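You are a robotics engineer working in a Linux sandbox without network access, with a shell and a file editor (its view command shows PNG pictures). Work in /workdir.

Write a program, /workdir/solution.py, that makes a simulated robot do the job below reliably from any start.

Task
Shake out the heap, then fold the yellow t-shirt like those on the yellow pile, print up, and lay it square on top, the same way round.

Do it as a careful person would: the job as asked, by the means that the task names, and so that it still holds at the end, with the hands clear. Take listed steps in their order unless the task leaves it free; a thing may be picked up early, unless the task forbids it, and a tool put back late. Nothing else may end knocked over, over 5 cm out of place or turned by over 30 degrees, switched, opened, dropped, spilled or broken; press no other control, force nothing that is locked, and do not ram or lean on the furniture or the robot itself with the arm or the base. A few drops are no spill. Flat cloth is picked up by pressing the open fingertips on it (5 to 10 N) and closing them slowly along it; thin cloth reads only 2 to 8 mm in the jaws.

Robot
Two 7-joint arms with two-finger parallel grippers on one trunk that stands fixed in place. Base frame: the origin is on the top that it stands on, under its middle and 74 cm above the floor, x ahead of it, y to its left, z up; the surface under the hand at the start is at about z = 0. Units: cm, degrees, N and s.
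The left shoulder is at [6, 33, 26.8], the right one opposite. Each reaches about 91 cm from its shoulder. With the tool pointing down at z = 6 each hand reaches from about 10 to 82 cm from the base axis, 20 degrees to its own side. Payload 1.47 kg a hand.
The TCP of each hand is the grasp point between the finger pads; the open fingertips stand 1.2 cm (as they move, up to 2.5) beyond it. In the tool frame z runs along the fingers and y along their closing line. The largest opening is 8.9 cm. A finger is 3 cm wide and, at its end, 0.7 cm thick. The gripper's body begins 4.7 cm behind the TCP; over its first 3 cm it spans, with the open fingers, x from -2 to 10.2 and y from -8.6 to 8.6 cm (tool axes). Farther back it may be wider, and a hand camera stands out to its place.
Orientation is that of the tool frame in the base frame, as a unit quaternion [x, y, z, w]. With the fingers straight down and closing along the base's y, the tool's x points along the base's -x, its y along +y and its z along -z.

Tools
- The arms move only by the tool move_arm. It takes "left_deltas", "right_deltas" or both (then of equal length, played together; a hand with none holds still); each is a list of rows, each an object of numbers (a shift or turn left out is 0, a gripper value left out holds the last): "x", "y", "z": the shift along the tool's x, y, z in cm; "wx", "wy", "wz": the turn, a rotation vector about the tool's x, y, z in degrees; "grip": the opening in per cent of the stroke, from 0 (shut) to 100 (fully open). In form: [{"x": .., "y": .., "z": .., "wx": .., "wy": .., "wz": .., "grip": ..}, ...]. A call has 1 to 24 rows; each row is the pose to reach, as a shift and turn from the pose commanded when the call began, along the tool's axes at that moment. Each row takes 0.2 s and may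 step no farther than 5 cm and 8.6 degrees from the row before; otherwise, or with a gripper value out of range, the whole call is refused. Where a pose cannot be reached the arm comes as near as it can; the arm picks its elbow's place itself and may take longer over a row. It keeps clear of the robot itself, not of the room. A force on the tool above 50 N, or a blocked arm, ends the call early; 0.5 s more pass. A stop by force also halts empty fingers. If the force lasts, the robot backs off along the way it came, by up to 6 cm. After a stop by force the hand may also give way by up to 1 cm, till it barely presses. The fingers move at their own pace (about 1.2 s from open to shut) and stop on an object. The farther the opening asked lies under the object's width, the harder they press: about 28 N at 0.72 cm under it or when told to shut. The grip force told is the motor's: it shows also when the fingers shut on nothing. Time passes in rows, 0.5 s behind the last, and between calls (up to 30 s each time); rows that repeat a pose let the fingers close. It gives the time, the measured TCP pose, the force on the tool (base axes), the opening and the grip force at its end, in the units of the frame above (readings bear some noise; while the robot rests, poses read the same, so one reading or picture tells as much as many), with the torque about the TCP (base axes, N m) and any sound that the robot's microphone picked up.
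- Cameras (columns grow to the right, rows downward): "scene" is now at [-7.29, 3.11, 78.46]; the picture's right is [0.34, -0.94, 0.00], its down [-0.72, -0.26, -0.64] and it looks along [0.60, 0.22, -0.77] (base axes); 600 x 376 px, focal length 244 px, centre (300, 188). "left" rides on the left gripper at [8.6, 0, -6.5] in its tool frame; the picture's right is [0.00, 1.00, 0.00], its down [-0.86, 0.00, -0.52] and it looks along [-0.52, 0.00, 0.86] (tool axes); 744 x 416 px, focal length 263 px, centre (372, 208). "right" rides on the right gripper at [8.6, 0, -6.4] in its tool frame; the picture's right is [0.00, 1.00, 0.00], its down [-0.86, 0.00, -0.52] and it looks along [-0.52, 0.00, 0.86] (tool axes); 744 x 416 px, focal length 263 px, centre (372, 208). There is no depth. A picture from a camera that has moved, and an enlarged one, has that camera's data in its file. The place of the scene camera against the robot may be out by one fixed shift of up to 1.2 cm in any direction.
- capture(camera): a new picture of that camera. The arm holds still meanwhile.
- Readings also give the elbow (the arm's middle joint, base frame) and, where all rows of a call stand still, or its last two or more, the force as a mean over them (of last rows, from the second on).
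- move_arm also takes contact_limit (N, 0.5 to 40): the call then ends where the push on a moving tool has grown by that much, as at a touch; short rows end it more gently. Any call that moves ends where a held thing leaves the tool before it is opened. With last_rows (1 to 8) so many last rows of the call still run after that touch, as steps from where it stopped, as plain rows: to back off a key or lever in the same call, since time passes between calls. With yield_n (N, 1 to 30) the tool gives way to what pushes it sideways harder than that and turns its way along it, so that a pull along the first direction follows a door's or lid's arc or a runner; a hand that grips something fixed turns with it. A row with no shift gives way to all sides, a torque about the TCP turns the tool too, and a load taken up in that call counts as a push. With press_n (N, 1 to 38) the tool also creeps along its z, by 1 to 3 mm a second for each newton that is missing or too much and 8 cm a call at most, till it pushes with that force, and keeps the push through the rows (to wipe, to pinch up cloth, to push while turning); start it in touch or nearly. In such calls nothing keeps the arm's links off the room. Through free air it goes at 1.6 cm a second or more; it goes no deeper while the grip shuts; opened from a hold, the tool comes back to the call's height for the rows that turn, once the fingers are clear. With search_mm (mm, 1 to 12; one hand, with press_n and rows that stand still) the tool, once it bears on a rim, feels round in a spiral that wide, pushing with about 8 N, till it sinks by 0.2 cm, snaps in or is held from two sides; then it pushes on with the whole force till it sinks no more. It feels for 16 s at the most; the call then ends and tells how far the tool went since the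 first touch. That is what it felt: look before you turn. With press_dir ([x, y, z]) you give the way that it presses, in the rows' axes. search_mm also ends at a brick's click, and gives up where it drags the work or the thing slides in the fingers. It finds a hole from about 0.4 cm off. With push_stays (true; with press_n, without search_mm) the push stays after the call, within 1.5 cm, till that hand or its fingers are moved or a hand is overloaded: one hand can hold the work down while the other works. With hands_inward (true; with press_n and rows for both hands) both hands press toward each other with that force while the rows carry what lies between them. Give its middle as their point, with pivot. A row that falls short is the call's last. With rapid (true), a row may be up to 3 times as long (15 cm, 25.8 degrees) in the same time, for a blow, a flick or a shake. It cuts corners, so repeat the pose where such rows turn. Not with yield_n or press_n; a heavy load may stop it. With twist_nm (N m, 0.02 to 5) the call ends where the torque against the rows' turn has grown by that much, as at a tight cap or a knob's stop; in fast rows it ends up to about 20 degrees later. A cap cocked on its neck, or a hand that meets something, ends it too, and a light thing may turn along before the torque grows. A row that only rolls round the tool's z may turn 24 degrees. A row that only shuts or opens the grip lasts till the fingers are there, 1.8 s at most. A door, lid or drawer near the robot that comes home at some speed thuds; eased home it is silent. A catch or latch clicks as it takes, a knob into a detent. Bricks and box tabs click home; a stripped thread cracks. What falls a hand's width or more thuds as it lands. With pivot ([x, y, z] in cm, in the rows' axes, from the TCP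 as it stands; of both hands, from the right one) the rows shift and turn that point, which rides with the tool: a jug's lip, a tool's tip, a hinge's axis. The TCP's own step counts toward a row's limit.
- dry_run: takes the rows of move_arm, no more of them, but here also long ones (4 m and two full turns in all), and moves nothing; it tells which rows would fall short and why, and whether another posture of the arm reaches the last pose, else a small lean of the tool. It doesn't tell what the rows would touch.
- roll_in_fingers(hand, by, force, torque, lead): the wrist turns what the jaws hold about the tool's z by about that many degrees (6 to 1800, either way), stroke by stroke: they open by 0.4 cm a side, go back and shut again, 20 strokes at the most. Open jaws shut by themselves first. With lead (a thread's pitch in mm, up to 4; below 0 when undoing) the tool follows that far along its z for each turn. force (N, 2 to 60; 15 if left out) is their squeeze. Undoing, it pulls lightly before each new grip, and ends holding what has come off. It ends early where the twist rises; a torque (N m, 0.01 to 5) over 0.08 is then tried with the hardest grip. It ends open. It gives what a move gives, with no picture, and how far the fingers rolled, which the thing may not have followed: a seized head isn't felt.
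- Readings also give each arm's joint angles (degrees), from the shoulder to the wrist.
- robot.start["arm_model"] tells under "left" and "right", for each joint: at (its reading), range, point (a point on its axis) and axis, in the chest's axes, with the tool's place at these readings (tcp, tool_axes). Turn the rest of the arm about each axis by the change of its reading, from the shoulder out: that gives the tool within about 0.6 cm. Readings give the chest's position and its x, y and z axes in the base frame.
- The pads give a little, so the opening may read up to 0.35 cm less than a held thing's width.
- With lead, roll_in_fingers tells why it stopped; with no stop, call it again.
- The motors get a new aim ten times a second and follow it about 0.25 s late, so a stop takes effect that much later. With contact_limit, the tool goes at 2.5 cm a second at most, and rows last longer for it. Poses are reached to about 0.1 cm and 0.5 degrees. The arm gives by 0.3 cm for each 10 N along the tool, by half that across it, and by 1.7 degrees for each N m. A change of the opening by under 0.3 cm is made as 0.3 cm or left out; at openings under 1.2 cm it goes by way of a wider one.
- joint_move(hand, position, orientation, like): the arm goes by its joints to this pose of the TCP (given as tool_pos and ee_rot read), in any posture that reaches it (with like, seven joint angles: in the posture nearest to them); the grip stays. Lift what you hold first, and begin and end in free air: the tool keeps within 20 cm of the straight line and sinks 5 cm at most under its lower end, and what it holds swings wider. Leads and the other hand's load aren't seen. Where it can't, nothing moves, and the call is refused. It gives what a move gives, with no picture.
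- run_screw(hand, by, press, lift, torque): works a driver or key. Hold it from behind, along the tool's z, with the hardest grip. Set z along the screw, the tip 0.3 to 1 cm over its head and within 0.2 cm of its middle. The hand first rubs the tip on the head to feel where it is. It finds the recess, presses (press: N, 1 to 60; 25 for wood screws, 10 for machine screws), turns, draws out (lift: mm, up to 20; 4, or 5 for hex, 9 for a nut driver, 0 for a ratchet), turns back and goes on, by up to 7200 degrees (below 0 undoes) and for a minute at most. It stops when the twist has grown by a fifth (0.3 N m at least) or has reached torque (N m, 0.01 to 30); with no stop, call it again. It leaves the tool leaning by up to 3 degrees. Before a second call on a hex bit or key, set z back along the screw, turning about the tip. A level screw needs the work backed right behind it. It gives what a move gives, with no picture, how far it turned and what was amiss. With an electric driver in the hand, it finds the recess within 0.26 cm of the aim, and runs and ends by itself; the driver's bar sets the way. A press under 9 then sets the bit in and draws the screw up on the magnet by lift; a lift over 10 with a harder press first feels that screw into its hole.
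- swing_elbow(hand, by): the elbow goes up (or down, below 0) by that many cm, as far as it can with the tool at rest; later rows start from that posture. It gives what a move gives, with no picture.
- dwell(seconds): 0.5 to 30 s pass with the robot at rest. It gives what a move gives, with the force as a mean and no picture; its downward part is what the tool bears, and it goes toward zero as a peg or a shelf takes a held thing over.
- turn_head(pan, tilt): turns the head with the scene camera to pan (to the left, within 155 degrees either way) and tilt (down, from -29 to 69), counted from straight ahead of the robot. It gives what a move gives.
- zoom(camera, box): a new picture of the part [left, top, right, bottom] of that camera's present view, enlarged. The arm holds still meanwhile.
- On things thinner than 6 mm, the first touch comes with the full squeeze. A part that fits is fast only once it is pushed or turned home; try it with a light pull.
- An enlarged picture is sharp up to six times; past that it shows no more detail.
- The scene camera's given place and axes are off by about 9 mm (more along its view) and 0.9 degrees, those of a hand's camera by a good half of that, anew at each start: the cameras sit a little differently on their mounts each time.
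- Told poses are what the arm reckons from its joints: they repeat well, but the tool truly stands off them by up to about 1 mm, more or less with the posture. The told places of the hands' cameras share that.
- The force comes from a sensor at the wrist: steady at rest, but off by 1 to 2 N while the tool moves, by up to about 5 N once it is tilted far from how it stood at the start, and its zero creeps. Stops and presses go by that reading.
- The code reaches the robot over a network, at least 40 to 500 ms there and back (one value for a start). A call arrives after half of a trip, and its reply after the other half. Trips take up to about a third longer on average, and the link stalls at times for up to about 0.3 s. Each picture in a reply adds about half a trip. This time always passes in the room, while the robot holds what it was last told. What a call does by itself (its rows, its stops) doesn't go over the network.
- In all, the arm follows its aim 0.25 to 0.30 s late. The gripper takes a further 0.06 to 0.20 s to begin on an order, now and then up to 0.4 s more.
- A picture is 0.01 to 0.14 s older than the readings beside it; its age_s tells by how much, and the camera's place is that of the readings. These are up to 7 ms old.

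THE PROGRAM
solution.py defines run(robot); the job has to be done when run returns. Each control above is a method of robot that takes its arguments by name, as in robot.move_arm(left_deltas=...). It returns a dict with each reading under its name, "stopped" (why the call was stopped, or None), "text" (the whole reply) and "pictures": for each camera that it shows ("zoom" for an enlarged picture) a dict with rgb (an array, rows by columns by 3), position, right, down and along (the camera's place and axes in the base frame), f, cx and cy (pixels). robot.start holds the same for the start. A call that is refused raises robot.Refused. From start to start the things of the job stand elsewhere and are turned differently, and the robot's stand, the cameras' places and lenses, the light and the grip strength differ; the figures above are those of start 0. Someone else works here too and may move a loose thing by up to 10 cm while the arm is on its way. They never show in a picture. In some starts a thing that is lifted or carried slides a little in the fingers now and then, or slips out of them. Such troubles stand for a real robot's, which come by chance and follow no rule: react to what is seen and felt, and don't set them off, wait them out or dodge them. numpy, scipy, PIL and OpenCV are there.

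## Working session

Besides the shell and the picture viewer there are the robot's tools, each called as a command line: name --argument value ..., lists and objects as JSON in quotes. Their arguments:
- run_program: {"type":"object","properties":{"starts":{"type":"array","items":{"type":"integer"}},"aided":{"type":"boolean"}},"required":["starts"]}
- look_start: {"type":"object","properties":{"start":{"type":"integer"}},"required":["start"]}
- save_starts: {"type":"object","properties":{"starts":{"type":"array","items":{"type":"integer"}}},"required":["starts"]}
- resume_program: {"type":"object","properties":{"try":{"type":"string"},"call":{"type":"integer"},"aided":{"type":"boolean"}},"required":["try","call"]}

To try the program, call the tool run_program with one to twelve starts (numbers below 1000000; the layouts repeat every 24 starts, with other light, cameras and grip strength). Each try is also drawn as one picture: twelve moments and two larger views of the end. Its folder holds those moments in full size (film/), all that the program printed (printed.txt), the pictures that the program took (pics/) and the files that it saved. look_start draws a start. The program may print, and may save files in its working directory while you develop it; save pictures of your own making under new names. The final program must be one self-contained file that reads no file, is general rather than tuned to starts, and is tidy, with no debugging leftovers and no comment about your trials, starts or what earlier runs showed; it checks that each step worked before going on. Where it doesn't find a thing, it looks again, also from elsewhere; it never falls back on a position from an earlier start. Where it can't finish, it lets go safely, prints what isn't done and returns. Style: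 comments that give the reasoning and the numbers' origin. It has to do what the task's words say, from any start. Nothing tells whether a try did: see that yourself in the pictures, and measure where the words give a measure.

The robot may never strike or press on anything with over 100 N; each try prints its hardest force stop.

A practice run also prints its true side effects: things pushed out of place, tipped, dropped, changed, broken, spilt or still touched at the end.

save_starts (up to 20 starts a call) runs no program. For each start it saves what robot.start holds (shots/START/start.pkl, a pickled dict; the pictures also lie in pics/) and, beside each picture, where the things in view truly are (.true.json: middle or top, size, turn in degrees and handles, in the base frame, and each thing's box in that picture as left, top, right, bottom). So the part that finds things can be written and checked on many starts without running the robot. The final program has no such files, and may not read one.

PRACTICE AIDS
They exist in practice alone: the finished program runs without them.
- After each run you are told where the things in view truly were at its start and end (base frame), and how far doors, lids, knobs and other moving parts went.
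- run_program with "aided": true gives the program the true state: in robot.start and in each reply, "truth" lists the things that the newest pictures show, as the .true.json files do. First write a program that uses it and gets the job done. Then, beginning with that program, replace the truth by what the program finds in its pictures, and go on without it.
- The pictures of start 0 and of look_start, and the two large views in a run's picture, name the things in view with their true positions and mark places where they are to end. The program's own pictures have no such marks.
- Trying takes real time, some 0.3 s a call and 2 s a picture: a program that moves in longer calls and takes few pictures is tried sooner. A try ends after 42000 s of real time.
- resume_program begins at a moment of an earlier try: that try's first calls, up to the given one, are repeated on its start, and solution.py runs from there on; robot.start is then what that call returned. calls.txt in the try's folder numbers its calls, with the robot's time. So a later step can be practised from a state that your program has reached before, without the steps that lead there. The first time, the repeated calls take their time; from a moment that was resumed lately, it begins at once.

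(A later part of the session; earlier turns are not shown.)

```bash
cd /workdir && cat src/c_arm.py
```

```text
# -------------------------------------------------------------------- motion

ENOUGH = 3.0    # more clearance than this earns nothing: the room is known to about 2 cm
TOO_TIGHT = -0.6  # the balls stand out of the real arm by about this much
TIP = 2.6       # height of the TCP when nearly shut fingertips touch the table
HOVER = 12.0    # from here a hand camera sees 9 cm all round the coming grip
AJAR = 45       # per cent: 4 cm between the fingertips
STROKE = 0.089  # cm of opening for each per cent

Ways = namedtuple("Ways", "paths joints rooms costs")
Plan = namedtuple("Plan", "worth room paths")


def merit(clearance):
    return np.minimum(clearance, ENOUGH) + 4 * np.minimum(clearance - 1, 0)


def need(clearance):
    if clearance < TOO_TIGHT:
        raise Trouble("there is no room for the arms there")


def standing(joints):
    return Ways(np.zeros((1, 1, 6)), joints[None, None], vec(99), vec(0))


def best_together(choices):
    """Picks one way for each hand, out of hand -> Ways, so that the arms also keep apart."""
    left, right = (Ways(*(field[np.argsort(ways.costs - merit(ways.rooms))[:20]] for field in ways))
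                   for ways in (choices[LEFT], choices[RIGHT]))
    rooms, gaps = np.minimum.outer(left.rooms, right.rooms), gaps_between(left.joints, right.joints)
    worths = merit(np.minimum(rooms, gaps)) - np.add.outer(left.costs, right.costs) + 0.1 * np.minimum(gaps - 10, 0)
    i, j = np.unravel_index(np.argmax(worths), worths.shape)
    # The robot guards its arms against each other, so a near miss there does no harm.
    return Plan(worths[i, j], min(rooms[i, j], max(gaps[i, j], gaps[i, j] / 4)), {LEFT: left.paths[i], RIGHT: right.paths[j]})


def ways_to_work(room, hand, points, closing, slack, roll=0.0, holding=None):
    """The ways to pinch at the first point and carry on through the others, with the jaws
    closing along the given headings or up to slack degrees off them. The tool may tip
    about the closing line, which keeps both fingertips on the table; roll is a further lean.
    holding is the pose and the joints of a hand that has its grip already."""
    points = np.asarray(points, float)
    yaws = np.broadcast_to(closing, len(points)) + 90.0
    yaws = yaws - 180 * np.round(np.mean(yaws - bearing(hand, points)) / 180)
    kinds = np.array(list(product((-180, 0, 180), np.arange(-slack, slack + 1, 15), (0, -10, 10, -20, 20))), float)
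    yaws = yaws + kinds[:, :1] + kinds[:, 1:2]
    winding = abs(yaws - bearing(hand, points)).max(1)
    kinds, yaws = (a[winding <= max(180, winding.min())] for a in (kinds, yaws))
    paths = np.concatenate([np.broadcast_to(points, yaws.shape + (3,)), yaws[..., None],
                            kinds[:, 2, None, None] * along(yaws) + roll], -1)
    paths[:, 1:] = within_reach(hand, paths[:, 1:])
    costs = abs(kinds[:, 1]) / 50 + (kinds[:, 2] / 14) ** 2
    start, joints = raised(paths[:, :1], HOVER - TIP), None
    if holding:
        start[:], joints = holding
        paths[:, :1] = start
        costs = costs + abs(paths[:, 1, 3] - start[:, 0, 3]) / 60
    fine = np.concatenate([start, subdivide(paths, 3), raised(paths[:, -1:], HOVER - TIP)], 1)
    joints = joints_along(hand, fine, joints)
    return Ways(paths, joints, room.clearance(hand, fine, joints).min(-1), costs)


def plan_pair(room, works):
    """Shares two works (arguments of ways_to_work) out to the hands."""
    return max((best_together({hand: ways_to_work(room, hand, *work) for hand, work in zip(order, works)})
                for order in (HANDS, HANDS[::-1])), key=lambda plan: plan.worth)


def paths_between(hand, start, goal):
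    """Paths through free air: straight or round the shoulder, level or over a rise."""
    t = np.linspace(0, 1, 17)[:, None]
    swell = np.minimum(1, 4 * np.minimum(t, 1 - t))[:, 0]
    straight = start + t * (goal - start)
    ends, centre = np.array([start, goal]), SHOULDER[hand][:2]
    angles = np.interp(t[:, 0], (0, 1), bearing(hand, ends))
    radii = np.interp(t[:, 0], (0, 1), norm(ends[:, :2] - centre))
    paths = []
    rounds = [(None, 0), (0, 0), (15, -15), (17, -12), (19, -8), (20, 0), (22, 0), (24, 0), (28, 0), (36, 0)]
    for (radius, lean), level in product(rounds, (None, min(start[2], goal[2]), 22, 32, 42, 50)):
        path = straight.copy()
        if radius is not None:
            path[:, :2] = centre + along(angles) * (radii + swell * (radius - radii) * (radius > 0))[:, None]
            path[:, 4:] += along(angles) * (lean * swell)[:, None]
        if level is not None:
            path[:, 2] += swell * (max(level, min(start[2], goal[2])) - path[:, 2])
        paths.append(path)
    paths = np.array(paths)
    paths[:, 1:-1] = within_reach(hand, paths[:, 1:-1])
    return paths


class Arms:
    """Moves the arms and keeps the newest readings."""

    def __init__(self, robot, room):
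        self.robot, self.room, self.last = robot, room, robot.start

    def call(self, control, **arguments):
        try:
            reply = getattr(self.robot, control)(**arguments)
        except self.robot.Refused as refusal:
            raise Trouble(f"{control} was refused: {refusal}") from None
        if "left_tool_pos" in reply:
            self.last = reply
        return reply

    def reading(self, hand, name):
        return np.array(self.last[f"{hand}_{name}"], float)

    def axes(self, hand):
        return Rotation.from_quat(self.reading(hand, "ee_rot")).as_matrix()

    def pose(self, hand):
        return pose_of(hand, self.reading(hand, "tool_pos"), self.axes(hand), self.joints(hand)[6])

    def joints(self, hand):
        return self.reading(hand, "joint angles") * JOINT_SENSE[hand]

    def holds(self, hand):
        """Empty jaws read 0; two layers of this cloth read 0.2 cm and more."""
        return 0.1 < self.reading(hand, "gripper_width") < 2.2

    def play(self, tracks, grips=None, **options):
        """Runs hand -> poses, one a row. grips: hand -> an opening, or one for each row."""
        count = len(next(iter(tracks.values())))
        for first in range(0, count, 24):
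            arguments, fast = dict(options), False
            for hand, track in tracks.items():
                part, axes = track[first:first + 24], self.axes(hand)
                turns = Rotation.from_matrix(axes.T @ tool_axes(part))
                rows = np.c_[(part[:, :3] - self.reading(hand, "tool_pos")) @ axes, turns.as_rotvec(degrees=True)]
                steps = np.diff(rows, axis=0, prepend=0)
                fast = fast or norm(steps[:, :3]).max() > 4.7 or norm(steps[:, 3:]).max() > 8.2
                rows = [dict(zip(("x", "y", "z", "wx", "wy", "wz"), row.tolist())) for row in rows]
                if grips and hand in grips:
                    for row, grip in zip(rows, np.broadcast_to(np.array(grips[hand], float), count)[first:]):
                        if not np.isnan(grip):
                            row["grip"] = float(grip)
                arguments[hand + "_deltas"] = rows
            if fast:
                arguments["rapid"] = True
            stopped = self.call("move_arm", **arguments)["stopped"]
            if stopped:
                raise Trouble(f"a move was stopped: {stopped}")

    def paced(self, paths, step, turn=None):
        """Rows along hand -> path, evenly spaced by at most step cm and turn degrees."""
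        turn = turn or (7.5 if step < 4.7 else 22.0)
        fine, effort = {}, 1e-6
        for hand, path in paths.items():
            fine[hand] = subdivide(np.vstack([self.pose(hand), path]), 6)
            turns = Rotation.from_matrix(tool_axes(fine[hand]))
            effort = np.max(np.broadcast_arrays(effort, norm(np.diff(fine[hand][:, :3], axis=0)) / step,
                                                np.degrees((turns[:-1].inv() * turns[1:]).magnitude()) / turn), 0)
        spent = np.r_[0, np.cumsum(effort)]
        marks = np.linspace(0, spent[-1], int(np.ceil(spent[-1])) + 1)[1:]
        return {hand: np.stack([np.interp(marks, spent, c) for c in path.T], -1) for hand, path in fine.items()}

    def foresee(self, hand, paths, load=()):
        """What paths that begin at the present pose would bring. An arm that stands too tight
        already may still move, so long as that gets no worse."""
        joints = joints_along(hand, paths, self.joints(hand))
        rooms = self.room.clearance(hand, paths, joints, load)
        lengths = norm(np.diff(paths[..., :3], axis=1)).sum(1)
        return Ways(paths, joints, rooms[:, 1:].min(-1) - np.minimum(rooms[:, 0], 0), lengths / 40)

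    def follow(self, paths, step=4.5, turn=None, grips=None, exact=2.0):
        tracks = self.paced(paths, step, turn)
        for hand, track in tracks.items():
            path = subdivide(np.vstack([self.pose(hand), track]), 2)[None]
            if self.foresee(hand, path).rooms[0] < TOO_TIGHT:
                self.call("swing_elbow", hand=hand, by=30)
                need(self.foresee(hand, path).rooms[0] + 0.5)
        self.play(tracks, grips)
        for hand, track in tracks.items():
            if norm(self.pose(hand)[:3] - track[-1, :3]) > exact:
                raise Trouble(f"the {hand} arm fell short")

    def sidestep(self, paths):
        """The paths, shifted all alike by up to 4 cm if that makes room."""
        shifts = np.array([np.r_[x, y, np.zeros(4)] for x, y in product((0, -2, 2, -4, 4), repeat=2)])
        rooms = [self.foresee(hand, subdivide(np.insert(path + shifts[:, None], 0, self.pose(hand), 1), 3)).rooms
                 for hand, path in paths.items()]
        best = shifts[np.argmax(merit(np.min(rooms, 0) + 1) - norm(shifts) / 3)]
        return {hand: path + best for hand, path in paths.items()}

    def joint_ways(self, hand, goal, load):
        """Ways to a goal in one, two or three legs, over each of which the joints turn evenly."""
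        paths, start = paths_between(hand, self.pose(hand), goal), self.joints(hand)
        stops = np.concatenate([paths[:1, [16, 16, 16]], paths[:, [8, 16, 16]], paths[:, [5, 11, 16]]])
        joints = subdivide(np.insert(elbow_up(hand, stops), 0, start, 1), 6)
        tcp = tcp_of(hand, joints)
        rooms = self.room.clearance(hand, tcp, joints, load)
        # joint_move lets the tool stray by 20 cm from the straight line and sink by 5 cm.
        strays = norm(tcp - subdivide(tcp[:, ::6], 6)).max(1)
        sinks = tcp[:, [0, -1], 2].min(1) - tcp[..., 2].min(1)
        rooms = np.min([rooms[:, 1:].min(-1) - np.minimum(rooms[:, 0], 0), 17 - strays, 2 * (3.5 - sinks),
                        8 - 4 * norm(tcp[:, 6::6] - stops[..., :3]).max(1)], 0)
        return Ways(stops, joints, rooms, 0.5 * (norm(np.diff(stops, axis=1)) > 0).sum(1) + abs(np.diff(joints, axis=1)).max(2).sum(1) / 200)

    def travel(self, goals, load=()):
        """Takes one hand or both through free air to their goals, ending with the elbows up, as
        all plans count on that. Rows serve where the elbow does not wander sideways on the way;
        otherwise the arms go by their joints, one after the other."""
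        for hand in goals:
            if links(hand, elbow_up(hand, self.pose(hand)))[0][3, 2] - self.reading(hand, "elbow")[2] > 12:
                self.call("swing_elbow", hand=hand, by=40)
        postures = {hand: elbow_up(hand, goal) for hand, goal in goals.items()}
        choices = {hand: standing(self.joints(hand)) for hand in HANDS}
        for hand, goal in goals.items():
            ways = self.foresee(hand, paths_between(hand, self.pose(hand), goal), load)
            wander = norm(links(hand, ways.joints[:, -1])[0][:, 3] - links(hand, postures[hand])[0][3])
            wound = abs(ways.joints[:, -1] - postures[hand]).max(-1)
            choices[hand] = ways._replace(rooms=np.where((wander < 10) & (wound < 50), ways.rooms, -9))
        rows, legs = best_together(choices), []
        if rows.room < ENOUGH:
            ways = {hand: self.joint_ways(hand, goal, load) for hand, goal in goals.items()}
            for order in permutations(goals):
                now, plans = {hand: standing(self.joints(hand)) for hand in HANDS}, {}
                for hand in order:
                    plans[hand] = best_together({**now, hand: ways[hand]})
                    now[hand] = standing(postures[hand])
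                legs.append((min(plan.room for plan in plans.values()), {h: plan.paths[h] for h, plan in plans.items()}))
        clear, stops = max(legs, key=lambda leg: leg[0], default=(-99, None))
        need(max(clear, rows.room))
        if rows.room >= min(clear - 0.5, ENOUGH) and rows.room >= TOO_TIGHT:
            step, turn = (4.0, 12.0) if len(load) else (float(np.clip(3 * rows.room, 4.5, 10)), 20.0)
            self.follow({hand: rows.paths[hand][1:] for hand in goals}, step, turn)
            return
        for hand, poses in stops.items():
            for stop in poses[np.r_[True, norm(np.diff(poses, axis=0)) > 0]]:
                self.joint_move(hand, stop)

    def joint_move(self, hand, goal):
        stopped = self.call("joint_move", hand=hand, position=goal[:3].tolist(),
                            orientation=Rotation.from_matrix(tool_axes(goal)).as_quat().tolist(),
                            like=(elbow_up(hand, goal) * JOINT_SENSE[hand]).tolist())["stopped"]
        if stopped or norm(self.pose(hand)[:3] - goal[:3]) > 2:
            raise Trouble(f"the {hand} arm fell short: {stopped}")

    def rest_pose(self, hand):
        """Ahead of its shoulder and high, the arm hides nothing of the table's middle."""
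        spots = np.array([pose(hand, SHOULDER[hand][:2] + 23 * along(-SIDE[hand] * a), 32) for a in (0, 10, 20, 30)])
        return spots[np.argmax(np.minimum(self.room.clearance_at(hand, spots), ENOUGH + 1))]

    def park(self, hands=HANDS):
        goals = {hand: self.rest_pose(hand) for hand in hands}
        goals = {hand: goal for hand, goal in goals.items() if norm(goal[:3] - self.pose(hand)[:3]) > 1}
        if goals:
            self.travel(goals)

    def pinch(self, grips, opening, floor=0.0, draws=None):
        """Sets the open fingertips on the cloth at hand -> pose, presses with 7 N and shuts them.
        With draws (hand -> shift) the hand slides meanwhile, so that one finger stays put."""
        self.follow({h: [np.r_[p[:2], floor + TIP + z, p[3:]] for z in (3.5, 0.7)] for h, p in grips.items()},
                    2.5, grips=dict.fromkeys(grips, opening))
        for _ in range(3):
            self.call("move_arm", press_n=7, **{hand + "_deltas": [{}] * 3 for hand in grips})
            if all(self.reading(hand, "force")[2] > 3 for hand in grips):
                break
        rows = {}
        for hand in grips:
            rows[hand + "_deltas"] = [{"grip": 0.0}]
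            if draws:
                x, y, z = (np.r_[draws[hand], 0] @ self.axes(hand)).tolist()
                opening = self.reading(hand, "gripper_width") / STROKE
                rows[hand + "_deltas"] = [{"x": x * t, "y": y * t, "z": z * t, "grip": float(opening * (1 - u))}
                                          for t, u in ((0.15, 0.25), (0.4, 0.5), (0.65, 0.75), (0.9, 1), (1, 1), (1, 1))]
        self.call("move_arm", press_n=7, **rows)

    def check_hold(self, hands):
        for hand in hands:
            if not self.holds(hand):
                raise Trouble(f"the {hand} hand holds no cloth")

    def let_go(self, hands, opening=AJAR):
        """Opens where the hands are, then draws them straight up out of the cloth."""
        rise = vec(0.1, 0.2, 0.3, 0.5, 2.0, 5.0, 9.0)
        self.play({h: self.pose(h) + np.outer(rise, vec(0, 0, 1, 0, 0, 0)) for h in hands}, dict.fromkeys(hands, opening))
```

```bash
cd /workdir && sed -n 1,330p src/d_job.py
```

```text
# ---------------------------------------------------------------------- the job

PILE_TOP = 4.1


class Style:
    route, flip, stand, hem_shakes, hem_opening = "hem", None, 36.0, 0, 45
    under, lifts, tuck_opening, pull, stretch, direct = True, (10.0, 14.5), 45, 1.0, 1.0, False
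    opening, bite, anchored, roll, arch, spare = 45, 3.5, True, 0.0, 0.7, 0.8
    half_from_neck, half_opening = False, 45
    carry_opening, overhang, carry_anchored, carry_fold_end = 65, 1.5, True, False


PACKET_LENGTH = 22.7


def crease_x(y):
    return np.interp(y, (0, LENGTH), (8.2, 9.4))


def outline_after(sides):
    """The rim of the shirt with these sides folded in, without the sleeve of an open side."""
    x, y = PATTERN.outline[::5].T
    folded = np.isin(np.sign(x), sides)
    limit = np.where(folded, crease_x(y), 99)
    return np.c_[np.clip(x, -limit, limit), y][folded | (abs(x) < 11) | (y < 20)]


def tuck(frame, ends, way, lifts, floor):
    """Both hands' works for a fold between two points of the crease; way points to the flap."""
    half_jaw = Style.tuck_opening * STROKE / 2
    tracks = []
    for end, lift in zip(ends, lifts):
        ahead, z = np.transpose([(0, 0), (-3, 4), (-lift - 2, lift), (2 - lift, lift - 2),
                                 (-1.5, floor + 1.4), (Style.pull, floor)])
        tracks.append(np.c_[end + (ahead[:, None] - half_jaw) * way, TIP + z])
    gap = tracks[1] - tracks[0]
    span = norm(gap[0]) * (1 + Style.stretch / 40 * vec(0, 1, 1, 1, 1, 0.5))
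    spread = (span - norm(gap))[:, None] / 2 * unit(gap[0])
    return [(frame.world(track), heading(way @ frame.axes), 15) for track in (tracks[0] - spread, tracks[1] + spread)]


def side_tuck(frame, side, hem, shoulder):
    ends = [vec(side * crease_x(y), y) for y in (hem + 1.8, shoulder - 1.8)]
    return tuck(frame, ends, vec(side, 0), Style.lifts, 0.9)


def half_tuck(frame, sides, y):
    return tuck(frame, [vec(x + k * 2.0, y) for k, x in zip((1, -1), sides)], vec(0, -1), (y, y), 1.8)


def fold_work(frame, edge, target, opening, bite, roll, slack):
    """Takes a rim point over to a target, both given in a frame. The hand stays inside the half
    circle, so the cloth is never taut and what lies on the table is not dragged."""
    inward, crease = unit(target - edge), norm(target - edge) / 2
    half_jaw = opening * STROKE / 2
    start = edge + inward * (bite if Style.anchored else bite - half_jaw)
    end = target - inward * (bite + Style.spare) * (1 if Style.anchored else 0.5)
    t = np.radians([0, 35, 70, 110, 145, 180])[:, None]
    rise = max(Style.arch * (crease - bite / 2), 3.0)
    points = frame.world(np.c_[start + (end - start) * (1 - np.cos(t)) / 2, TIP + rise * np.sin(t) + 1.0 * t / np.pi])
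    way = inward @ frame.axes
    return points, heading(way), slack, -way * roll * vec(0, 0.1, 0.4, 0.7, 1, 1)[:, None]


def side_fold(frame, hem, sleeve, side):
    return [fold_work(frame, p, vec(2 * side * crease_x(p[1]) - p[0], p[1]), Style.opening, Style.bite, Style.roll, 15)
            for p in (hem + (0, 1.6), sleeve)]


def half_fold(frame, hem_sides, neck_sides, hem, neck):
    ends = [[vec(x + k * 2.2, y) for k, x in zip((1, -1), sides)] for sides, y in ((hem_sides, hem), (neck_sides, neck))]
    if Style.half_from_neck:
        ends = [[p - (0, 1.5) for p in ends[1]], [p + (0, 1.0) for p in ends[0]]]
    else:
        ends[1] = [p - (0, 0.7) for p in ends[1]]
    return [fold_work(frame, a, b, Style.half_opening, Style.half_opening * STROKE - 0.5, 0.0, 30) for a, b in zip(*ends)]


def all_folds(frame):
    sides = vec(-1, 1) * crease_x(LENGTH / 2)
    if Style.under:
        return [side_tuck(frame, k, 0, 41.6) for k in (1, -1)] + [half_tuck(frame, sides, LENGTH - PACKET_LENGTH)]
    return [side_fold(frame, HEM_CORNER * (k, 1), SLEEVE_TIP * (k, 1), k) for k in (1, -1)] + [
        half_fold(frame, sides, sides, 0, LENGTH)]


def packet_of(shirt):
    if Style.half_from_neck:
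        return Frame(shirt.world((0, LENGTH / 4)), shirt.angle + 180), LENGTH / 2, False
    return Frame(shirt.world((0, 3 * LENGTH / 4)), shirt.angle), LENGTH / 2, not Style.under


def stand_profile():
    h = Style.stand
    return np.array([(10, TIP + 9), (h - 1, TIP + h - 2.5), (h + 2, TIP + h - 3), (18, TIP + 17), (3, TIP + 2.2), (0, TIP + 0.8)])


def lay_profile(depth):
    """(ahead, z) from shaking to lying, for cloth that hangs `depth` cm from the fingertips.
    It touches down at a shallow slope, so the lowest edge trails instead of tucking under,
    and is drawn a little at the end to pull it smooth."""
    top = depth + TIP + 3
    return np.array([[depth / 2, top + 10], [depth + 3, top], [depth - 5, top - 7], [3, TIP + 2.2], [0, TIP + 0.8]])


SLEEVE_HOLD, HEM_HOLD = (43.0, 31.5), (26.5, LENGTH - 2.5)  # between the hands, and hanging from them


class Layout:
    """Finds places on the table where the cloth has room and the hands can do their work."""

    CELL = 3

    def __init__(self, room, things):
        self.room = room
        self.grid = lattice(np.arange(-18, 85, self.CELL), np.arange(-60, 62, self.CELL))
        self.free = np.minimum(room.free(self.grid), norm(self.grid[..., None, :] - things).min(-1) - 4)
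        self.reach = {}
        for hand, high in product(HANDS, (False, True)):
            rooms = []
            for turn in (-100, 0, 100) if high else (-120, -60, 0, 60, 120):
                poses = np.concatenate([at_height(self.grid, 46.0 if high else TIP),
                                        bearing(hand, self.grid)[..., None] + turn, 0 * self.grid], -1)
                rooms.append(room.clearance_at(hand, within_reach(hand, poses) if high else poses))
            self.reach[hand, high] = np.maximum(np.max(rooms, 0), -10)

    def value(self, layer, points):
        cells = np.moveaxis((points[..., :2] - self.grid[0, 0]) / self.CELL, -1, 0)
        return ndimage.map_coordinates(layer, cells, order=1, cval=-20)

    def places(self, cloth, tasks, angles, hands=HANDS):
        """For each angle the best frame and its room. cloth: local points that must lie on free
        table; tasks: pairs of lists of local points, one list for each hand."""
        origins = lattice(np.arange(4, 70, 1.5), np.arange(-44, 46, 1.5)).reshape(-1, 2)
        found = []
        for angle in angles:
            turned = Frame((0, 0), angle)

            def reached(hand, points):
                return np.min([self.value(self.reach[hand, p[2] > 25], origins + p[:2]) for p in turned.world(points)], 0)

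            rooms = [self.value(self.free, origins + p) for p in turned.world(cloth)]
            for first, second in tasks:
                rooms.append(np.max([np.minimum(reached(h, first), reached(OTHER[h], second)) for h in hands], 0))
            # Of places that are all roomy enough, the one with the most room all round is taken.
            rooms = np.array(rooms)
            best = np.argmax(np.minimum(rooms.min(0), ENOUGH + 2) + 0.1 * np.minimum(rooms, 12).mean(0))
            found.append((rooms[:, best].min(), Frame(origins[best], angle)))
        return found

    def flat_places(self):
        """Frames for the open shirt, with what each is worth to the folds that follow."""
        tasks = [[work[0][[0, 2, -1]] for work in fold] for fold in all_folds(Frame((0, 0), 90))]
        if Style.route == "stand":
            span, depth = SLEEVE_HOLD
            tasks.append([[(k * span / 2, depth - y, z) for y, z in lay_profile(depth)[[1, -1]]] for k in (1, -1)])
            tasks.append([np.insert(stand_profile()[[2, -1]], 0, k * HEM_HOLD[0] / 2, 1) for k in (1, -1)])
        else:
            span, depth = HEM_HOLD
            tasks.append([np.insert(lay_profile(depth)[[1, -1]], 0, k * span / 2, 1) for k in (1, -1)])
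        found = []
        for clear, frame in self.places(PATTERN.outline[::20], tasks, np.arange(-180, 180, 15)):
            if clear > -1:
                worths = [plan_pair(self.room, fold).worth for fold in all_folds(frame)]
                found.append((min(merit(clear), *worths) + 0.3 * np.mean(worths), frame))
        return found


class Job:
    def __init__(self, robot):
        self.room = find_room(list(robot.start["pictures"].values()))
        self.arms = Arms(robot, self.room)
        self.head, self.offsets = None, [np.zeros(2)]
        self.pile = self.layout = self.flat_places = None

    # ---- looking

    def picture(self, camera):
        return self.arms.call("capture", camera=camera)["pictures"][camera]

    def scene(self, pan, tilt):
        if self.head != (pan, tilt):
            self.arms.call("turn_head", pan=pan, tilt=tilt)
            self.head = pan, tilt
        return self.picture("scene")

    def look_down(self, hand, centre, z, size):
        """The patch at a place, seen by a hand's camera from just high enough to show all of it:
        clear of the fingers the camera sees from 7 degrees one side of straight down to 42 the other."""
        height = z + size / 1.02
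        views = np.array([pose(hand, centre + (0.39 * (height - z) - 8.6) * along(yaw), height - 6.5, yaw)
                          for yaw in np.arange(0, 360, 20)])
        views = np.r_[views, within_reach(hand, views)]
        worths = merit(self.room.clearance_at(hand, views)) - abs(views[:, 3] - bearing(hand, views)) / 200
        self.arms.travel({hand: views[np.argmax(worths)]})
        seen = patches(self.picture(hand), self.room, z)
        return min(seen, key=lambda patch: norm(patch.centre - centre) - patch.area / 30, default=None)

    @staticmethod
    def nearer_hand(point):
        return min(HANDS, key=lambda hand: norm(point - SHOULDER[hand][:2]))

    def measure_packet(self, centre, z, hand=None):
        """Looks at a folded shirt from above, again if it is not in the middle of the view."""
        for _ in range(3):
            patch = self.look_down(hand or self.nearer_hand(centre), centre, z, 38)
            if patch is None:
                break
            if not patch.cut and norm(patch.centre - centre) < 4:
                return Packet(patch)
            centre = patch.centre
        raise Trouble("no folded shirt is seen there")

    def survey(self):
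        """Finds the pile and what else lies on the table."""
        pictures = [self.picture(hand) for hand in HANDS] + [self.scene(pan, 58) for pan in (-115, -55, 0)]
        things = [other_things(picture, self.room) for picture in pictures]
        seen = [patch for picture in pictures for patch in patches(picture, self.room, PILE_TOP)]
        for patch in sorted(seen, key=lambda p: -p.box()[3] - min(len(p.printed()), 200) / 1000):
            try:
                pile = self.measure_packet(patch.centre, PILE_TOP)
            except Trouble:
                continue
            if pile.fill > 0.9:
                things += [pile.patch.points[::23], pile.patch.outline[::6], other_things(pile.patch.picture, self.room)]
                self.pile, self.layout = pile, Layout(self.room, np.concatenate(things))
                self.flat_places = [(worth + 0.5 * self.stack_plan(*packet_of(frame))[0], frame)
                                    for worth, frame in self.layout.flat_places()]
                return
        raise Trouble("the yellow pile was not found")

    def trued(self, picture):
        """A picture of the head's camera, shifted by what the hands' cameras found it to be off."""
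        offset = np.median(self.offsets, 0)
        return dict(picture, position=picture["position"] + np.r_[offset, 0], offset=offset)

    def look(self):
        """The loose shirt as the head sees it, enlarged."""
        for pan, tilt in ((0, 58), (40, 58), (-40, 58), (0, 40)):
            picture = self.trued(self.scene(pan, tilt))
            loose = [p for p in patches(picture, self.room, 0.5) if norm(p.centre - self.pile.origin) > 16]
            if loose and not loose[0].cut:
                pixels = project(picture, at_height(loose[0].outline, 0.5))
                box = np.r_[np.maximum(pixels.min(0) - 12, 0), np.minimum(pixels.max(0) + 12, picture["rgb"].shape[1::-1])]
                enlarged = self.arms.call("zoom", camera="scene", box=box.astype(int).tolist())["pictures"]["zoom"]
                return min(patches(self.trued(enlarged), self.room, 0.5) + loose[:1],
                           key=lambda p: norm(p.centre - loose[0].centre) + 3 * (p is loose[0]))
        raise Trouble("the shirt is not in view")

    # ---- gripping

    def take(self, patch, paths, opening=AJAR, anchored=False, floor=0.0, near=9.0, alike=False):
        """Pinches at the start of each path. From just above, each hand's camera corrects the
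        place; these corrections are returned. A hand that comes up empty tries farther in."""
        arms = self.arms
        draws = {h: anchored * unit(path[1, :2] - path[0, :2]) * opening * STROKE / 2 for h, path in paths.items()}
        starts = {hand: shifted(path[0], -draws[hand]) for hand, path in paths.items()}
        arms.travel({hand: raised(start, HOVER - TIP) for hand, start in starts.items()})
        shifts = {hand: self.correction(patch, hand, start[:2], near) for hand, start in starts.items()}
        if alike:
            shifts = dict.fromkeys(shifts, np.mean(list(shifts.values()), 0))
        empty = list(paths)
        for deeper in (0.0, 1.0, 2.0):
            arms.pinch({h: shifted(starts[h], shifts[h] + deeper * patch.inward(starts[h][:2], 5.0)[0]) for h in empty},
                       opening, floor, draws if anchored else None)
            empty = [hand for hand in empty if not arms.holds(hand)]
            if not empty:
                return shifts
            arms.let_go(empty, opening)
        raise Trouble("the cloth would not be pinched")

    def correction(self, patch, hand, point, near):
        shift, agreement = realign(patch, self.picture(hand), point, near)
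        if agreement < 0.85 or abs(shift).max() > 6:
            raise Trouble("the cloth is not where it was seen")
        if "offset" in patch.picture:
            self.offsets.append(patch.picture["offset"] + shift)
        return shift

    @staticmethod
    def rim_grip(patch, point):
        """Just inside the rim, closing across it: that takes the edge and little else."""
        point = patch.outline[np.argmin(norm(patch.outline - point))]
        inward = patch.inward(point, 3.5)[0]
        return point + 1.6 * inward, heading(inward)

    def shake(self, tops, times):
        beat = vec(-11, -11, 0, 0)
        self.arms.play({h: top + np.outer(np.tile(beat, times), vec(0, 0, 1, 0, 0, 0)) for h, top in tops.items()})

    # ---- opening the heap

    def trail_plan(self, patch, tip, hand):
        """A way to lift the shirt by one tip and draw it out toward that hand's own side."""
        point, closing = self.rim_grip(patch, tip)
        idle = standing(elbow_up(OTHER[hand], self.arms.rest_pose(OTHER[hand])))
        task = [(0, 0, 12), (0, 50, 58)], [(0, 30, TIP), (0, 46, TIP)]
        cloth = list(product((-9, 0, 9), (10, 20, 30, 40, 52))) + [(0, 0)]
        plans = []
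        for clear, frame in self.layout.places(cloth, [task], -90 * SIDE[hand] + vec(-20, -10, 0, 10, 20), [hand]):
            points = np.r_[at_height([point, point], vec(TIP, 16)), frame.world([(0, 36, 66), (0, 52, 57), (0, 0, 12)])]
            # The tool turns with the arm, as a twist does no harm to cloth hanging from one tip.
            turn = bearing(hand, points) - bearing(hand, point)
            plan = best_together({hand: ways_to_work(self.room, hand, points, closing + turn, 45), OTHER[hand]: idle})
            plans.append(Plan(plan.worth + merit(clear), plan.room, {hand: plan.paths[hand]}))
        return max(plans, key=lambda plan: plan.worth)

    def trail(self, paths):
        (hand, path), = paths.items()
        self.arms.follow({hand: path[1:3]}, 11, exact=8)
        self.shake({hand: path[2]}, 2)
        self.arms.follow({hand: path[3]}, 7, exact=8)
        self.arms.follow({hand: path[4]})
        self.arms.check_hold([hand])

    def far_tip(self, hand):
        """What hung lowest from this hand now lies farthest from it."""
        patch = self.look()
        return patch, patch.farthest(lambda p: norm(p - self.arms.pose(hand)[:2]))

    def shake_out(self, heap):
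        """Hung from any point, a shirt's lowest point is one of its corners, and hung from that,
        the corner across from it. Ends with the shirt laid down from these two."""
        arms, first = self.arms, self.nearer_hand(heap.centre)
        second = OTHER[first]
        if heap.area < 500:
            heap = self.look_down(first, heap.centre, 1.0, 34) or heap
```

```bash
cd /workdir && sed -n 330,640p src/d_job.py
```

```text
            heap = self.look_down(first, heap.centre, 1.0, 34) or heap
        tips = sorted(heap.tips(), key=lambda tip: heap.inward(tip, 6.0)[1])[:3]
        plan = max((self.trail_plan(heap, tip, first) for tip in tips), key=lambda plan: min(plan.room, 1.5))
        need(plan.room)
        self.take(heap, plan.paths)
        self.trail(plan.paths)

        patch, tip = self.far_tip(first)
        plan = self.trail_plan(patch, tip, second)
        need(plan.room)
        arms.let_go([first])
        arms.park([first])
        self.take(patch, plan.paths)
        self.trail(plan.paths)

        patch, tip = self.far_tip(second)
        held = arms.pose(second)
        paths = self.spread_plan([self.rim_grip(patch, tip), (held[:2], held[3] - 90)], second)
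        self.take(patch, {first: paths[first]})
        self.spread(paths, 2)

    @staticmethod
    def carry_works(grips, frame, sign, span, depth, slack):
        """Both hands' ways from their grips up to the shaking and down into a frame;
        sign tells on which side of the frame the first grip ends."""
        (a, _), (b, _) = grips
        turn = wrap(heading(sign * frame.axes[0]) - heading(a - b))
        profile = lay_profile(depth)
        middle = ((a + b) / 2 + frame.world((0, profile[0, 0]))) / 2
        works = []
        for k, (point, closing) in zip((1, -1), grips):
            halfway = middle + k * along(heading(a - b) + turn / 2) * norm(a - b) / 2
            points = np.r_[at_height([point, point, halfway], vec(TIP, 14, 0.7 * profile[0, 1])),
                           frame.world(np.insert(profile, 0, k * sign * span / 2, 1))]
            works.append((points, closing + turn * np.r_[0, 0, 0.5, np.ones(len(profile))], slack))
        return works, turn

    def best_carry(self, candidates, holder=None):
        """candidates: (worth of the place, works, turn). Plans the likeliest few in full.
        holder is the hand that has the second grip already."""
        plans = []
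        for place, works, turn in sorted(candidates, key=lambda c: abs(c[2]) / 60 - c[0])[:30]:
            if len(plans) >= 7 and max(plan.room for plan in plans) > 0:
                break
            if holder:
                holding = self.arms.pose(holder), self.arms.joints(holder)
                plan = best_together({OTHER[holder]: ways_to_work(self.room, OTHER[holder], *works[0]),
                                      holder: ways_to_work(self.room, holder, *works[1], holding=holding)})
            else:
                plan = plan_pair(self.room, works)
            plans.append(plan._replace(worth=place + plan.worth - abs(turn) / 90))
        plan = max(plans, key=lambda plan: (plan.room > TOO_TIGHT, plan.worth), default=Plan(0, -9, None))
        need(plan.room)
        return plan.paths

    def spread_plan(self, grips, holder=None, span=None, liking=0.0):
        span, depth = span or float(np.clip(norm(grips[0][0] - grips[1][0]) + 3, 30, 50)), 33.0
        lay = [np.insert(lay_profile(depth)[[1, -1]], 0, k * span / 2, 1) for k in (1, -1)]
        regrip = [[(k * 14, depth - 5, TIP), (k * span / 2, 0, TIP)] for k in (1, -1)]
        rim = subdivide(np.array([(0, 0), (span / 2 + 2, 0), (span / 2, 14), (14, depth), (0, depth)]), 2)
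        candidates = []
        for clear, frame in self.layout.places(np.r_[rim, rim * (-1, 1)], [lay, regrip], (-45, -30, -15, 0, 15, 30, 45, 150, 165, 180, 195, 210)):
            for sign in (1, -1):
                works, turn = self.carry_works(grips, frame, sign, span, depth, 60)
                if abs(turn) < 150 and clear > -1:
                    # Drawn toward the robot, the far end lies where it is best seen and reached.
                    candidates.append((merit(clear) - abs(wrap(frame.angle)) / 180 + liking * sign, works, turn))
        return self.best_carry(candidates, holder)

    def flat_plan(self, grips, ahead, turned, sign, span, depth):
        """A way to lay the shirt into one of the places for folding."""
        candidates = []
        for (worth, frame), way in product(self.flat_places, (1, -1)):
            works, turn = self.carry_works(grips, Frame(frame.world((0, ahead)), frame.angle + turned), way * sign, span, depth, 30)
            if abs(turn) < 150:
                candidates.append((worth + 5 * way, works, turn))
        return self.best_carry(candidates)

    def spread(self, paths, shakes):
        """Lifts the shirt by both grips, draws it taut, shakes it and lays it down."""
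        arms = self.arms
        outward = {hand: unit(paths[hand][3, :2] - paths[OTHER[hand]][3, :2]) for hand in HANDS}
        planned = norm(paths[LEFT][3, :2] - paths[RIGHT][3, :2])
        span = min(norm(arms.pose(LEFT)[:2] - arms.pose(RIGHT)[:2]), planned)

        def at_span(index):
            return {hand: shifted(paths[hand][index], outward[hand] * (span - planned) / 2) for hand in HANDS}

        arms.follow({hand: np.r_[paths[hand][1:3], [top]] for hand, top in at_span(3).items()}, 9)
        # The cloth gives about 1 cm a newton, and a pinch holds at least 5 N.
        while True:
            arms.check_hold(HANDS)
            pull = -np.mean([arms.reading(hand, "force")[:2] @ outward[hand] for hand in HANDS])
            if pull > 1.0 or span > planned + 6:
                break
            span += 2.5 if planned > 35 else 1.5
            arms.follow(at_span(3))
        span -= np.clip(pull - 0.8, 0, 2.5) * planned / 60
        if shakes:
            self.shake(at_span(3), shakes)
        laying = arms.sidestep(at_span(slice(4, None)))
        arms.follow({hand: path[0] for hand, path in laying.items()}, 7)
        self.glance()
        arms.follow({hand: path[1:] for hand, path in laying.items()})
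        arms.check_hold(HANDS)
        arms.let_go(HANDS)
        arms.park()

    def ready(self, patch, body):
        return strays(patch, body)[0] < 3.0 and all(plan_pair(self.room, fold).room > TOO_TIGHT for fold in all_folds(body))

    def hem_grips(self, patch, body):
        inset = Style.hem_opening * STROKE / 2 - 0.4
        grips = []
        for k in (1, -1):
            way = unit(vec(k, -1))
            corner = patch.rim_from(body, HEM_CORNER * (k, 1) - 6 * way, way)
            grips.append((body.world(corner - inset * way), heading(way @ body.axes)))
        return grips

    def by_hem(self, patch, body):
        paths = self.flat_plan(self.hem_grips(patch, body), 1.0, 0, -1 if Style.flip else 1, *HEM_HOLD)
        self.take(patch, paths, Style.hem_opening)
        self.spread(paths, Style.hem_shakes)

    def stand_up(self, patch, body):
        works = [(np.r_[[at_height(point, TIP)], body.world(np.insert(stand_profile(), 0, k * HEM_HOLD[0] / 2, 1))], closing, 30)
                 for k, (point, closing) in zip((1, -1), self.hem_grips(patch, body))]
        plan = plan_pair(self.room, works)
        need(plan.room)
        shifts = self.take(patch, plan.paths, Style.hem_opening)
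        self.arms.follow({hand: shifted(path[1:4], shifts[hand]) for hand, path in plan.paths.items()})
        self.glance()
        self.arms.follow({hand: shifted(path[4:], shifts[hand]) for hand, path in plan.paths.items()})
        self.arms.check_hold(HANDS)
        self.arms.let_go(HANDS)
        self.arms.park()

    def by_sleeves(self, patch, tips):
        grips = [self.rim_grip(patch, tip) for tip in tips]
        if Style.route == "stand":
            paths = self.flat_plan(grips, SLEEVE_HOLD[1], 180, 1, *SLEEVE_HOLD)
        else:
            paths = self.spread_plan(grips, span=SLEEVE_HOLD[0], liking=-1.5)
        self.take(patch, paths)
        self.spread(paths, 1)

    def by_diagonal(self, patch, corners):
        paths = self.spread_plan([self.rim_grip(patch, corner) for corner in corners])
        self.take(patch, paths)
        self.spread(paths, 2)

    def open_further(self, patch, body, done):
        """Lays the shirt down once more, from the best two corners that it shows; False if there are none."""
        if body and Style.route == "stand" and done[-1] == "sleeves":
            done.append("stand")
            self.stand_up(patch, body)
            return True
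        if body and done[-2:] != ["hem", "hem"]:
            done.append("hem")
            self.by_hem(patch, body)
            return True
        shirt = Shirt(patch)
        if shirt.misfit > 1.9:
            return False
        hems, tips = ([shirt.free_corner(point * (k, 1)) for k in (1, -1)] for point in (HEM_CORNER, SLEEVE_TIP))
        if all(tip is not None for tip in tips) and done[-2:] != ["sleeves", "sleeves"]:
            done.append("sleeves")
            self.by_sleeves(patch, tips)
            return True
        for corners in zip(hems, tips[::-1]):
            if all(corner is not None for corner in corners) and done[-1] != "diagonal":
                done.append("diagonal")
                self.by_diagonal(patch, corners)
                return True
        return False

    def lay_flat(self):
        """Looks and regrips until the shirt lies open where it can be folded."""
        done = []  # the holds since the last shaking out
        for _ in range(16):
            try:
                patch = self.look()
                body = find_body(patch)
                if done and body and self.ready(patch, body):
                    return patch, body
                if not 0 < len(done) < 7 or not self.open_further(patch, body, done):
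                    done = []
                    self.shake_out(patch)
                    done = ["heap"]
            except Trouble as trouble:
                self.recover(trouble)
        raise Trouble("the shirt would not lie flat")

    def recover(self, trouble):
        """Sets down whatever is held in the table's middle, and clears the view."""
        print("trying again:", trouble)
        arms = self.arms
        high = [hand for hand in HANDS if arms.holds(hand) and arms.pose(hand)[2] > 16]
        if high:
            arms.travel({hand: pose(hand, vec(30, 12 * SIDE[hand]), 10) for hand in high})
        low = [hand for hand in HANDS if arms.pose(hand)[2] < 16]
        if low:
            arms.let_go(low)
        arms.park()

    # ---- folding

    def fold_once(self, patch, works, opening, near=11.0):
        plan = plan_pair(self.room, works)
        need(plan.room)
        shifts = self.take(patch, plan.paths, opening, Style.anchored, 0.3, near, Style.under)
        paths = {hand: shifted(path, shifts[hand]) for hand, path in plan.paths.items()}
        if Style.under:
            self.arms.follow({hand: path[1:3] for hand, path in paths.items()}, 4.0)
            self.glance()
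        self.arms.follow({hand: path[3 if Style.under else 1:] for hand, path in paths.items()}, 3.0)
        self.glance()
        self.arms.check_hold(HANDS)
        self.arms.let_go(HANDS, 30 if Style.under else opening)
        self.arms.park()
        return self.look()

    def fold(self, patch, body):
        for sides in ((1,), (1, -1)):
            k = sides[-1]
            if Style.under:
                hem, shoulder = (patch.rim_from(body, vec(k * x, y), vec(0, way))[1] for x, y, way in ((8.2, 8, -1), (9.3, 34, 1)))
                patch = self.fold_once(patch, side_tuck(body, k, hem, shoulder), Style.tuck_opening)
            else:
                rim = body.local(patch.outline)
                rim = rim[rim[:, 1] > 27]
                tip = rim[np.argmax(k * rim[:, 0] + 0.1 * rim[:, 1])]
                hem = vec(patch.rim_from(body, vec(k * 8, 2.5), vec(k, 0))[0], 0)
                patch = self.fold_once(patch, side_fold(body, hem, tip, k), Style.opening)
            body = patch.settle([body], outline_after(sides))
            self.note(patch, body)
        x, y = body.local(patch.outline).T
        hem, neck = np.median(y[(y < 8) & (abs(x) < 6)]), np.percentile(y[(y > 35) & (abs(x) < 8)], 90)

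        def sides_at(y):
            return [patch.rim_from(body, vec(0, y), vec(k, 0))[0] for k in (-1, 1)]

        if Style.direct:
            return patch, body, neck
        if Style.under:
            return self.fold_once(patch, half_tuck(body, sides_at(neck - PACKET_LENGTH), neck - PACKET_LENGTH), Style.tuck_opening, 26.0), body, neck
        return self.fold_once(patch, half_fold(body, sides_at(5), sides_at(35), hem, neck), Style.half_opening), body, neck

    # ---- stacking

    def stack_plan(self, packet, length, turn_over=False, floor=0.0):
        """The hand, its way up from the packet's collar end, and its way down onto the pile."""
        pile, hand = self.pile, self.nearer_hand(self.pile.origin)
        if Style.carry_fold_end:
            pile, packet = (Frame(frame.origin, frame.angle + 180) for frame in (pile, packet))
        half_jaw = Style.carry_opening * STROKE / 2
        bite = half_jaw if Style.direct else 2 * half_jaw - 0.6
        depth = length - bite
        carry = PILE_TOP + TIP + depth + 4
        grip = length / 2 - (bite if Style.carry_anchored else bite - half_jaw)
        lift = packet.world([(0, grip, TIP), (0, grip - 0.2 * depth, TIP + 0.5 * depth),
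                             (0, grip - 0.6 * depth, TIP + 0.95 * depth), (0, grip - 0.8 * depth, carry - floor)]) + floor * UP
        end = length / 2 - bite + 0.5
        back, top = end - depth - Style.overhang, PILE_TOP + TIP
        lay = pile.world([(0, back - 2, carry), (0, back, top + depth), (0, back + 0.5 * depth, top + 0.7 * depth),
                          (0, end - 2.5, top + 3.3), (0, end, top + 1.0)])

        def best(points, yaws, leans):
            """For each yaw the worth, the room and the path with the best of the leans."""
            paths = np.array([[np.c_[points, np.tile(pose(hand, points.mean(0), 0, yaw, lean)[3:], (len(points), 1))]
                               for lean in options] for yaw, options in zip(yaws, leans)])
            paths[..., 1:, :] = within_reach(hand, paths[..., 1:, :])
            fine = subdivide(paths, 2)
            rooms = self.room.clearance(hand, fine, joints_along(hand, fine)).min(-1)
            worths = merit(rooms) - (norm(np.array(leans)) / 14) ** 2
            return [(w.max(), r[w.argmax()], p[w.argmax()]) for w, r, p in zip(worths, rooms, paths)]

        turns = np.array([0, 10, -10, 20, -20, 30, -30] * 2)
        yaws = np.repeat((90, -90), 7) + turns
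        ups = best(lift, packet.angle + yaws, [np.outer((0, 10, -10, 20, -20), along(packet.angle + yaw)) for yaw in yaws])
        downs = best(lay, pile.angle + yaws + 180 * turn_over, [np.outer((0, -6, 6, -12, -20), along(bearing(hand, lay[-1])))] * 14)
        return max(((min(up[0], down[0]) - abs(turn) / 15, min(up[1], down[1]), hand, up[2], down[2])
                    for up, down, turn in zip(ups, downs, turns)), key=lambda plan: plan[0])

    def stack(self, packet, turn_over=False, floor=0.0):
        arms = self.arms
        _, tight, hand, up, down = self.stack_plan(packet, packet.length, turn_over, floor)
        load = [(k * 5.5, d, 3.0) for k in (1, -1) for d in (8, 16)]
        need(tight)
        shift = self.take(packet.patch, {hand: up}, Style.carry_opening, Style.carry_anchored, floor + 0.9, 26.0 if Style.direct else 12.0)[hand]
        arms.follow({hand: shifted(up[1:], shift)}, 3.5)
        arms.check_hold([hand])
        self.peek("lifted")
        arms.travel({hand: down[0]}, load)
        arms.check_hold([hand])
        self.peek("over")
        arms.follow({hand: down[1:]}, 2.5)
        self.peek("laid")
        arms.let_go([hand], Style.carry_opening)

    def peek(self, tag):
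        pass

    def glance(self):
        pass

    def note(self, patch, body):
        pass
```

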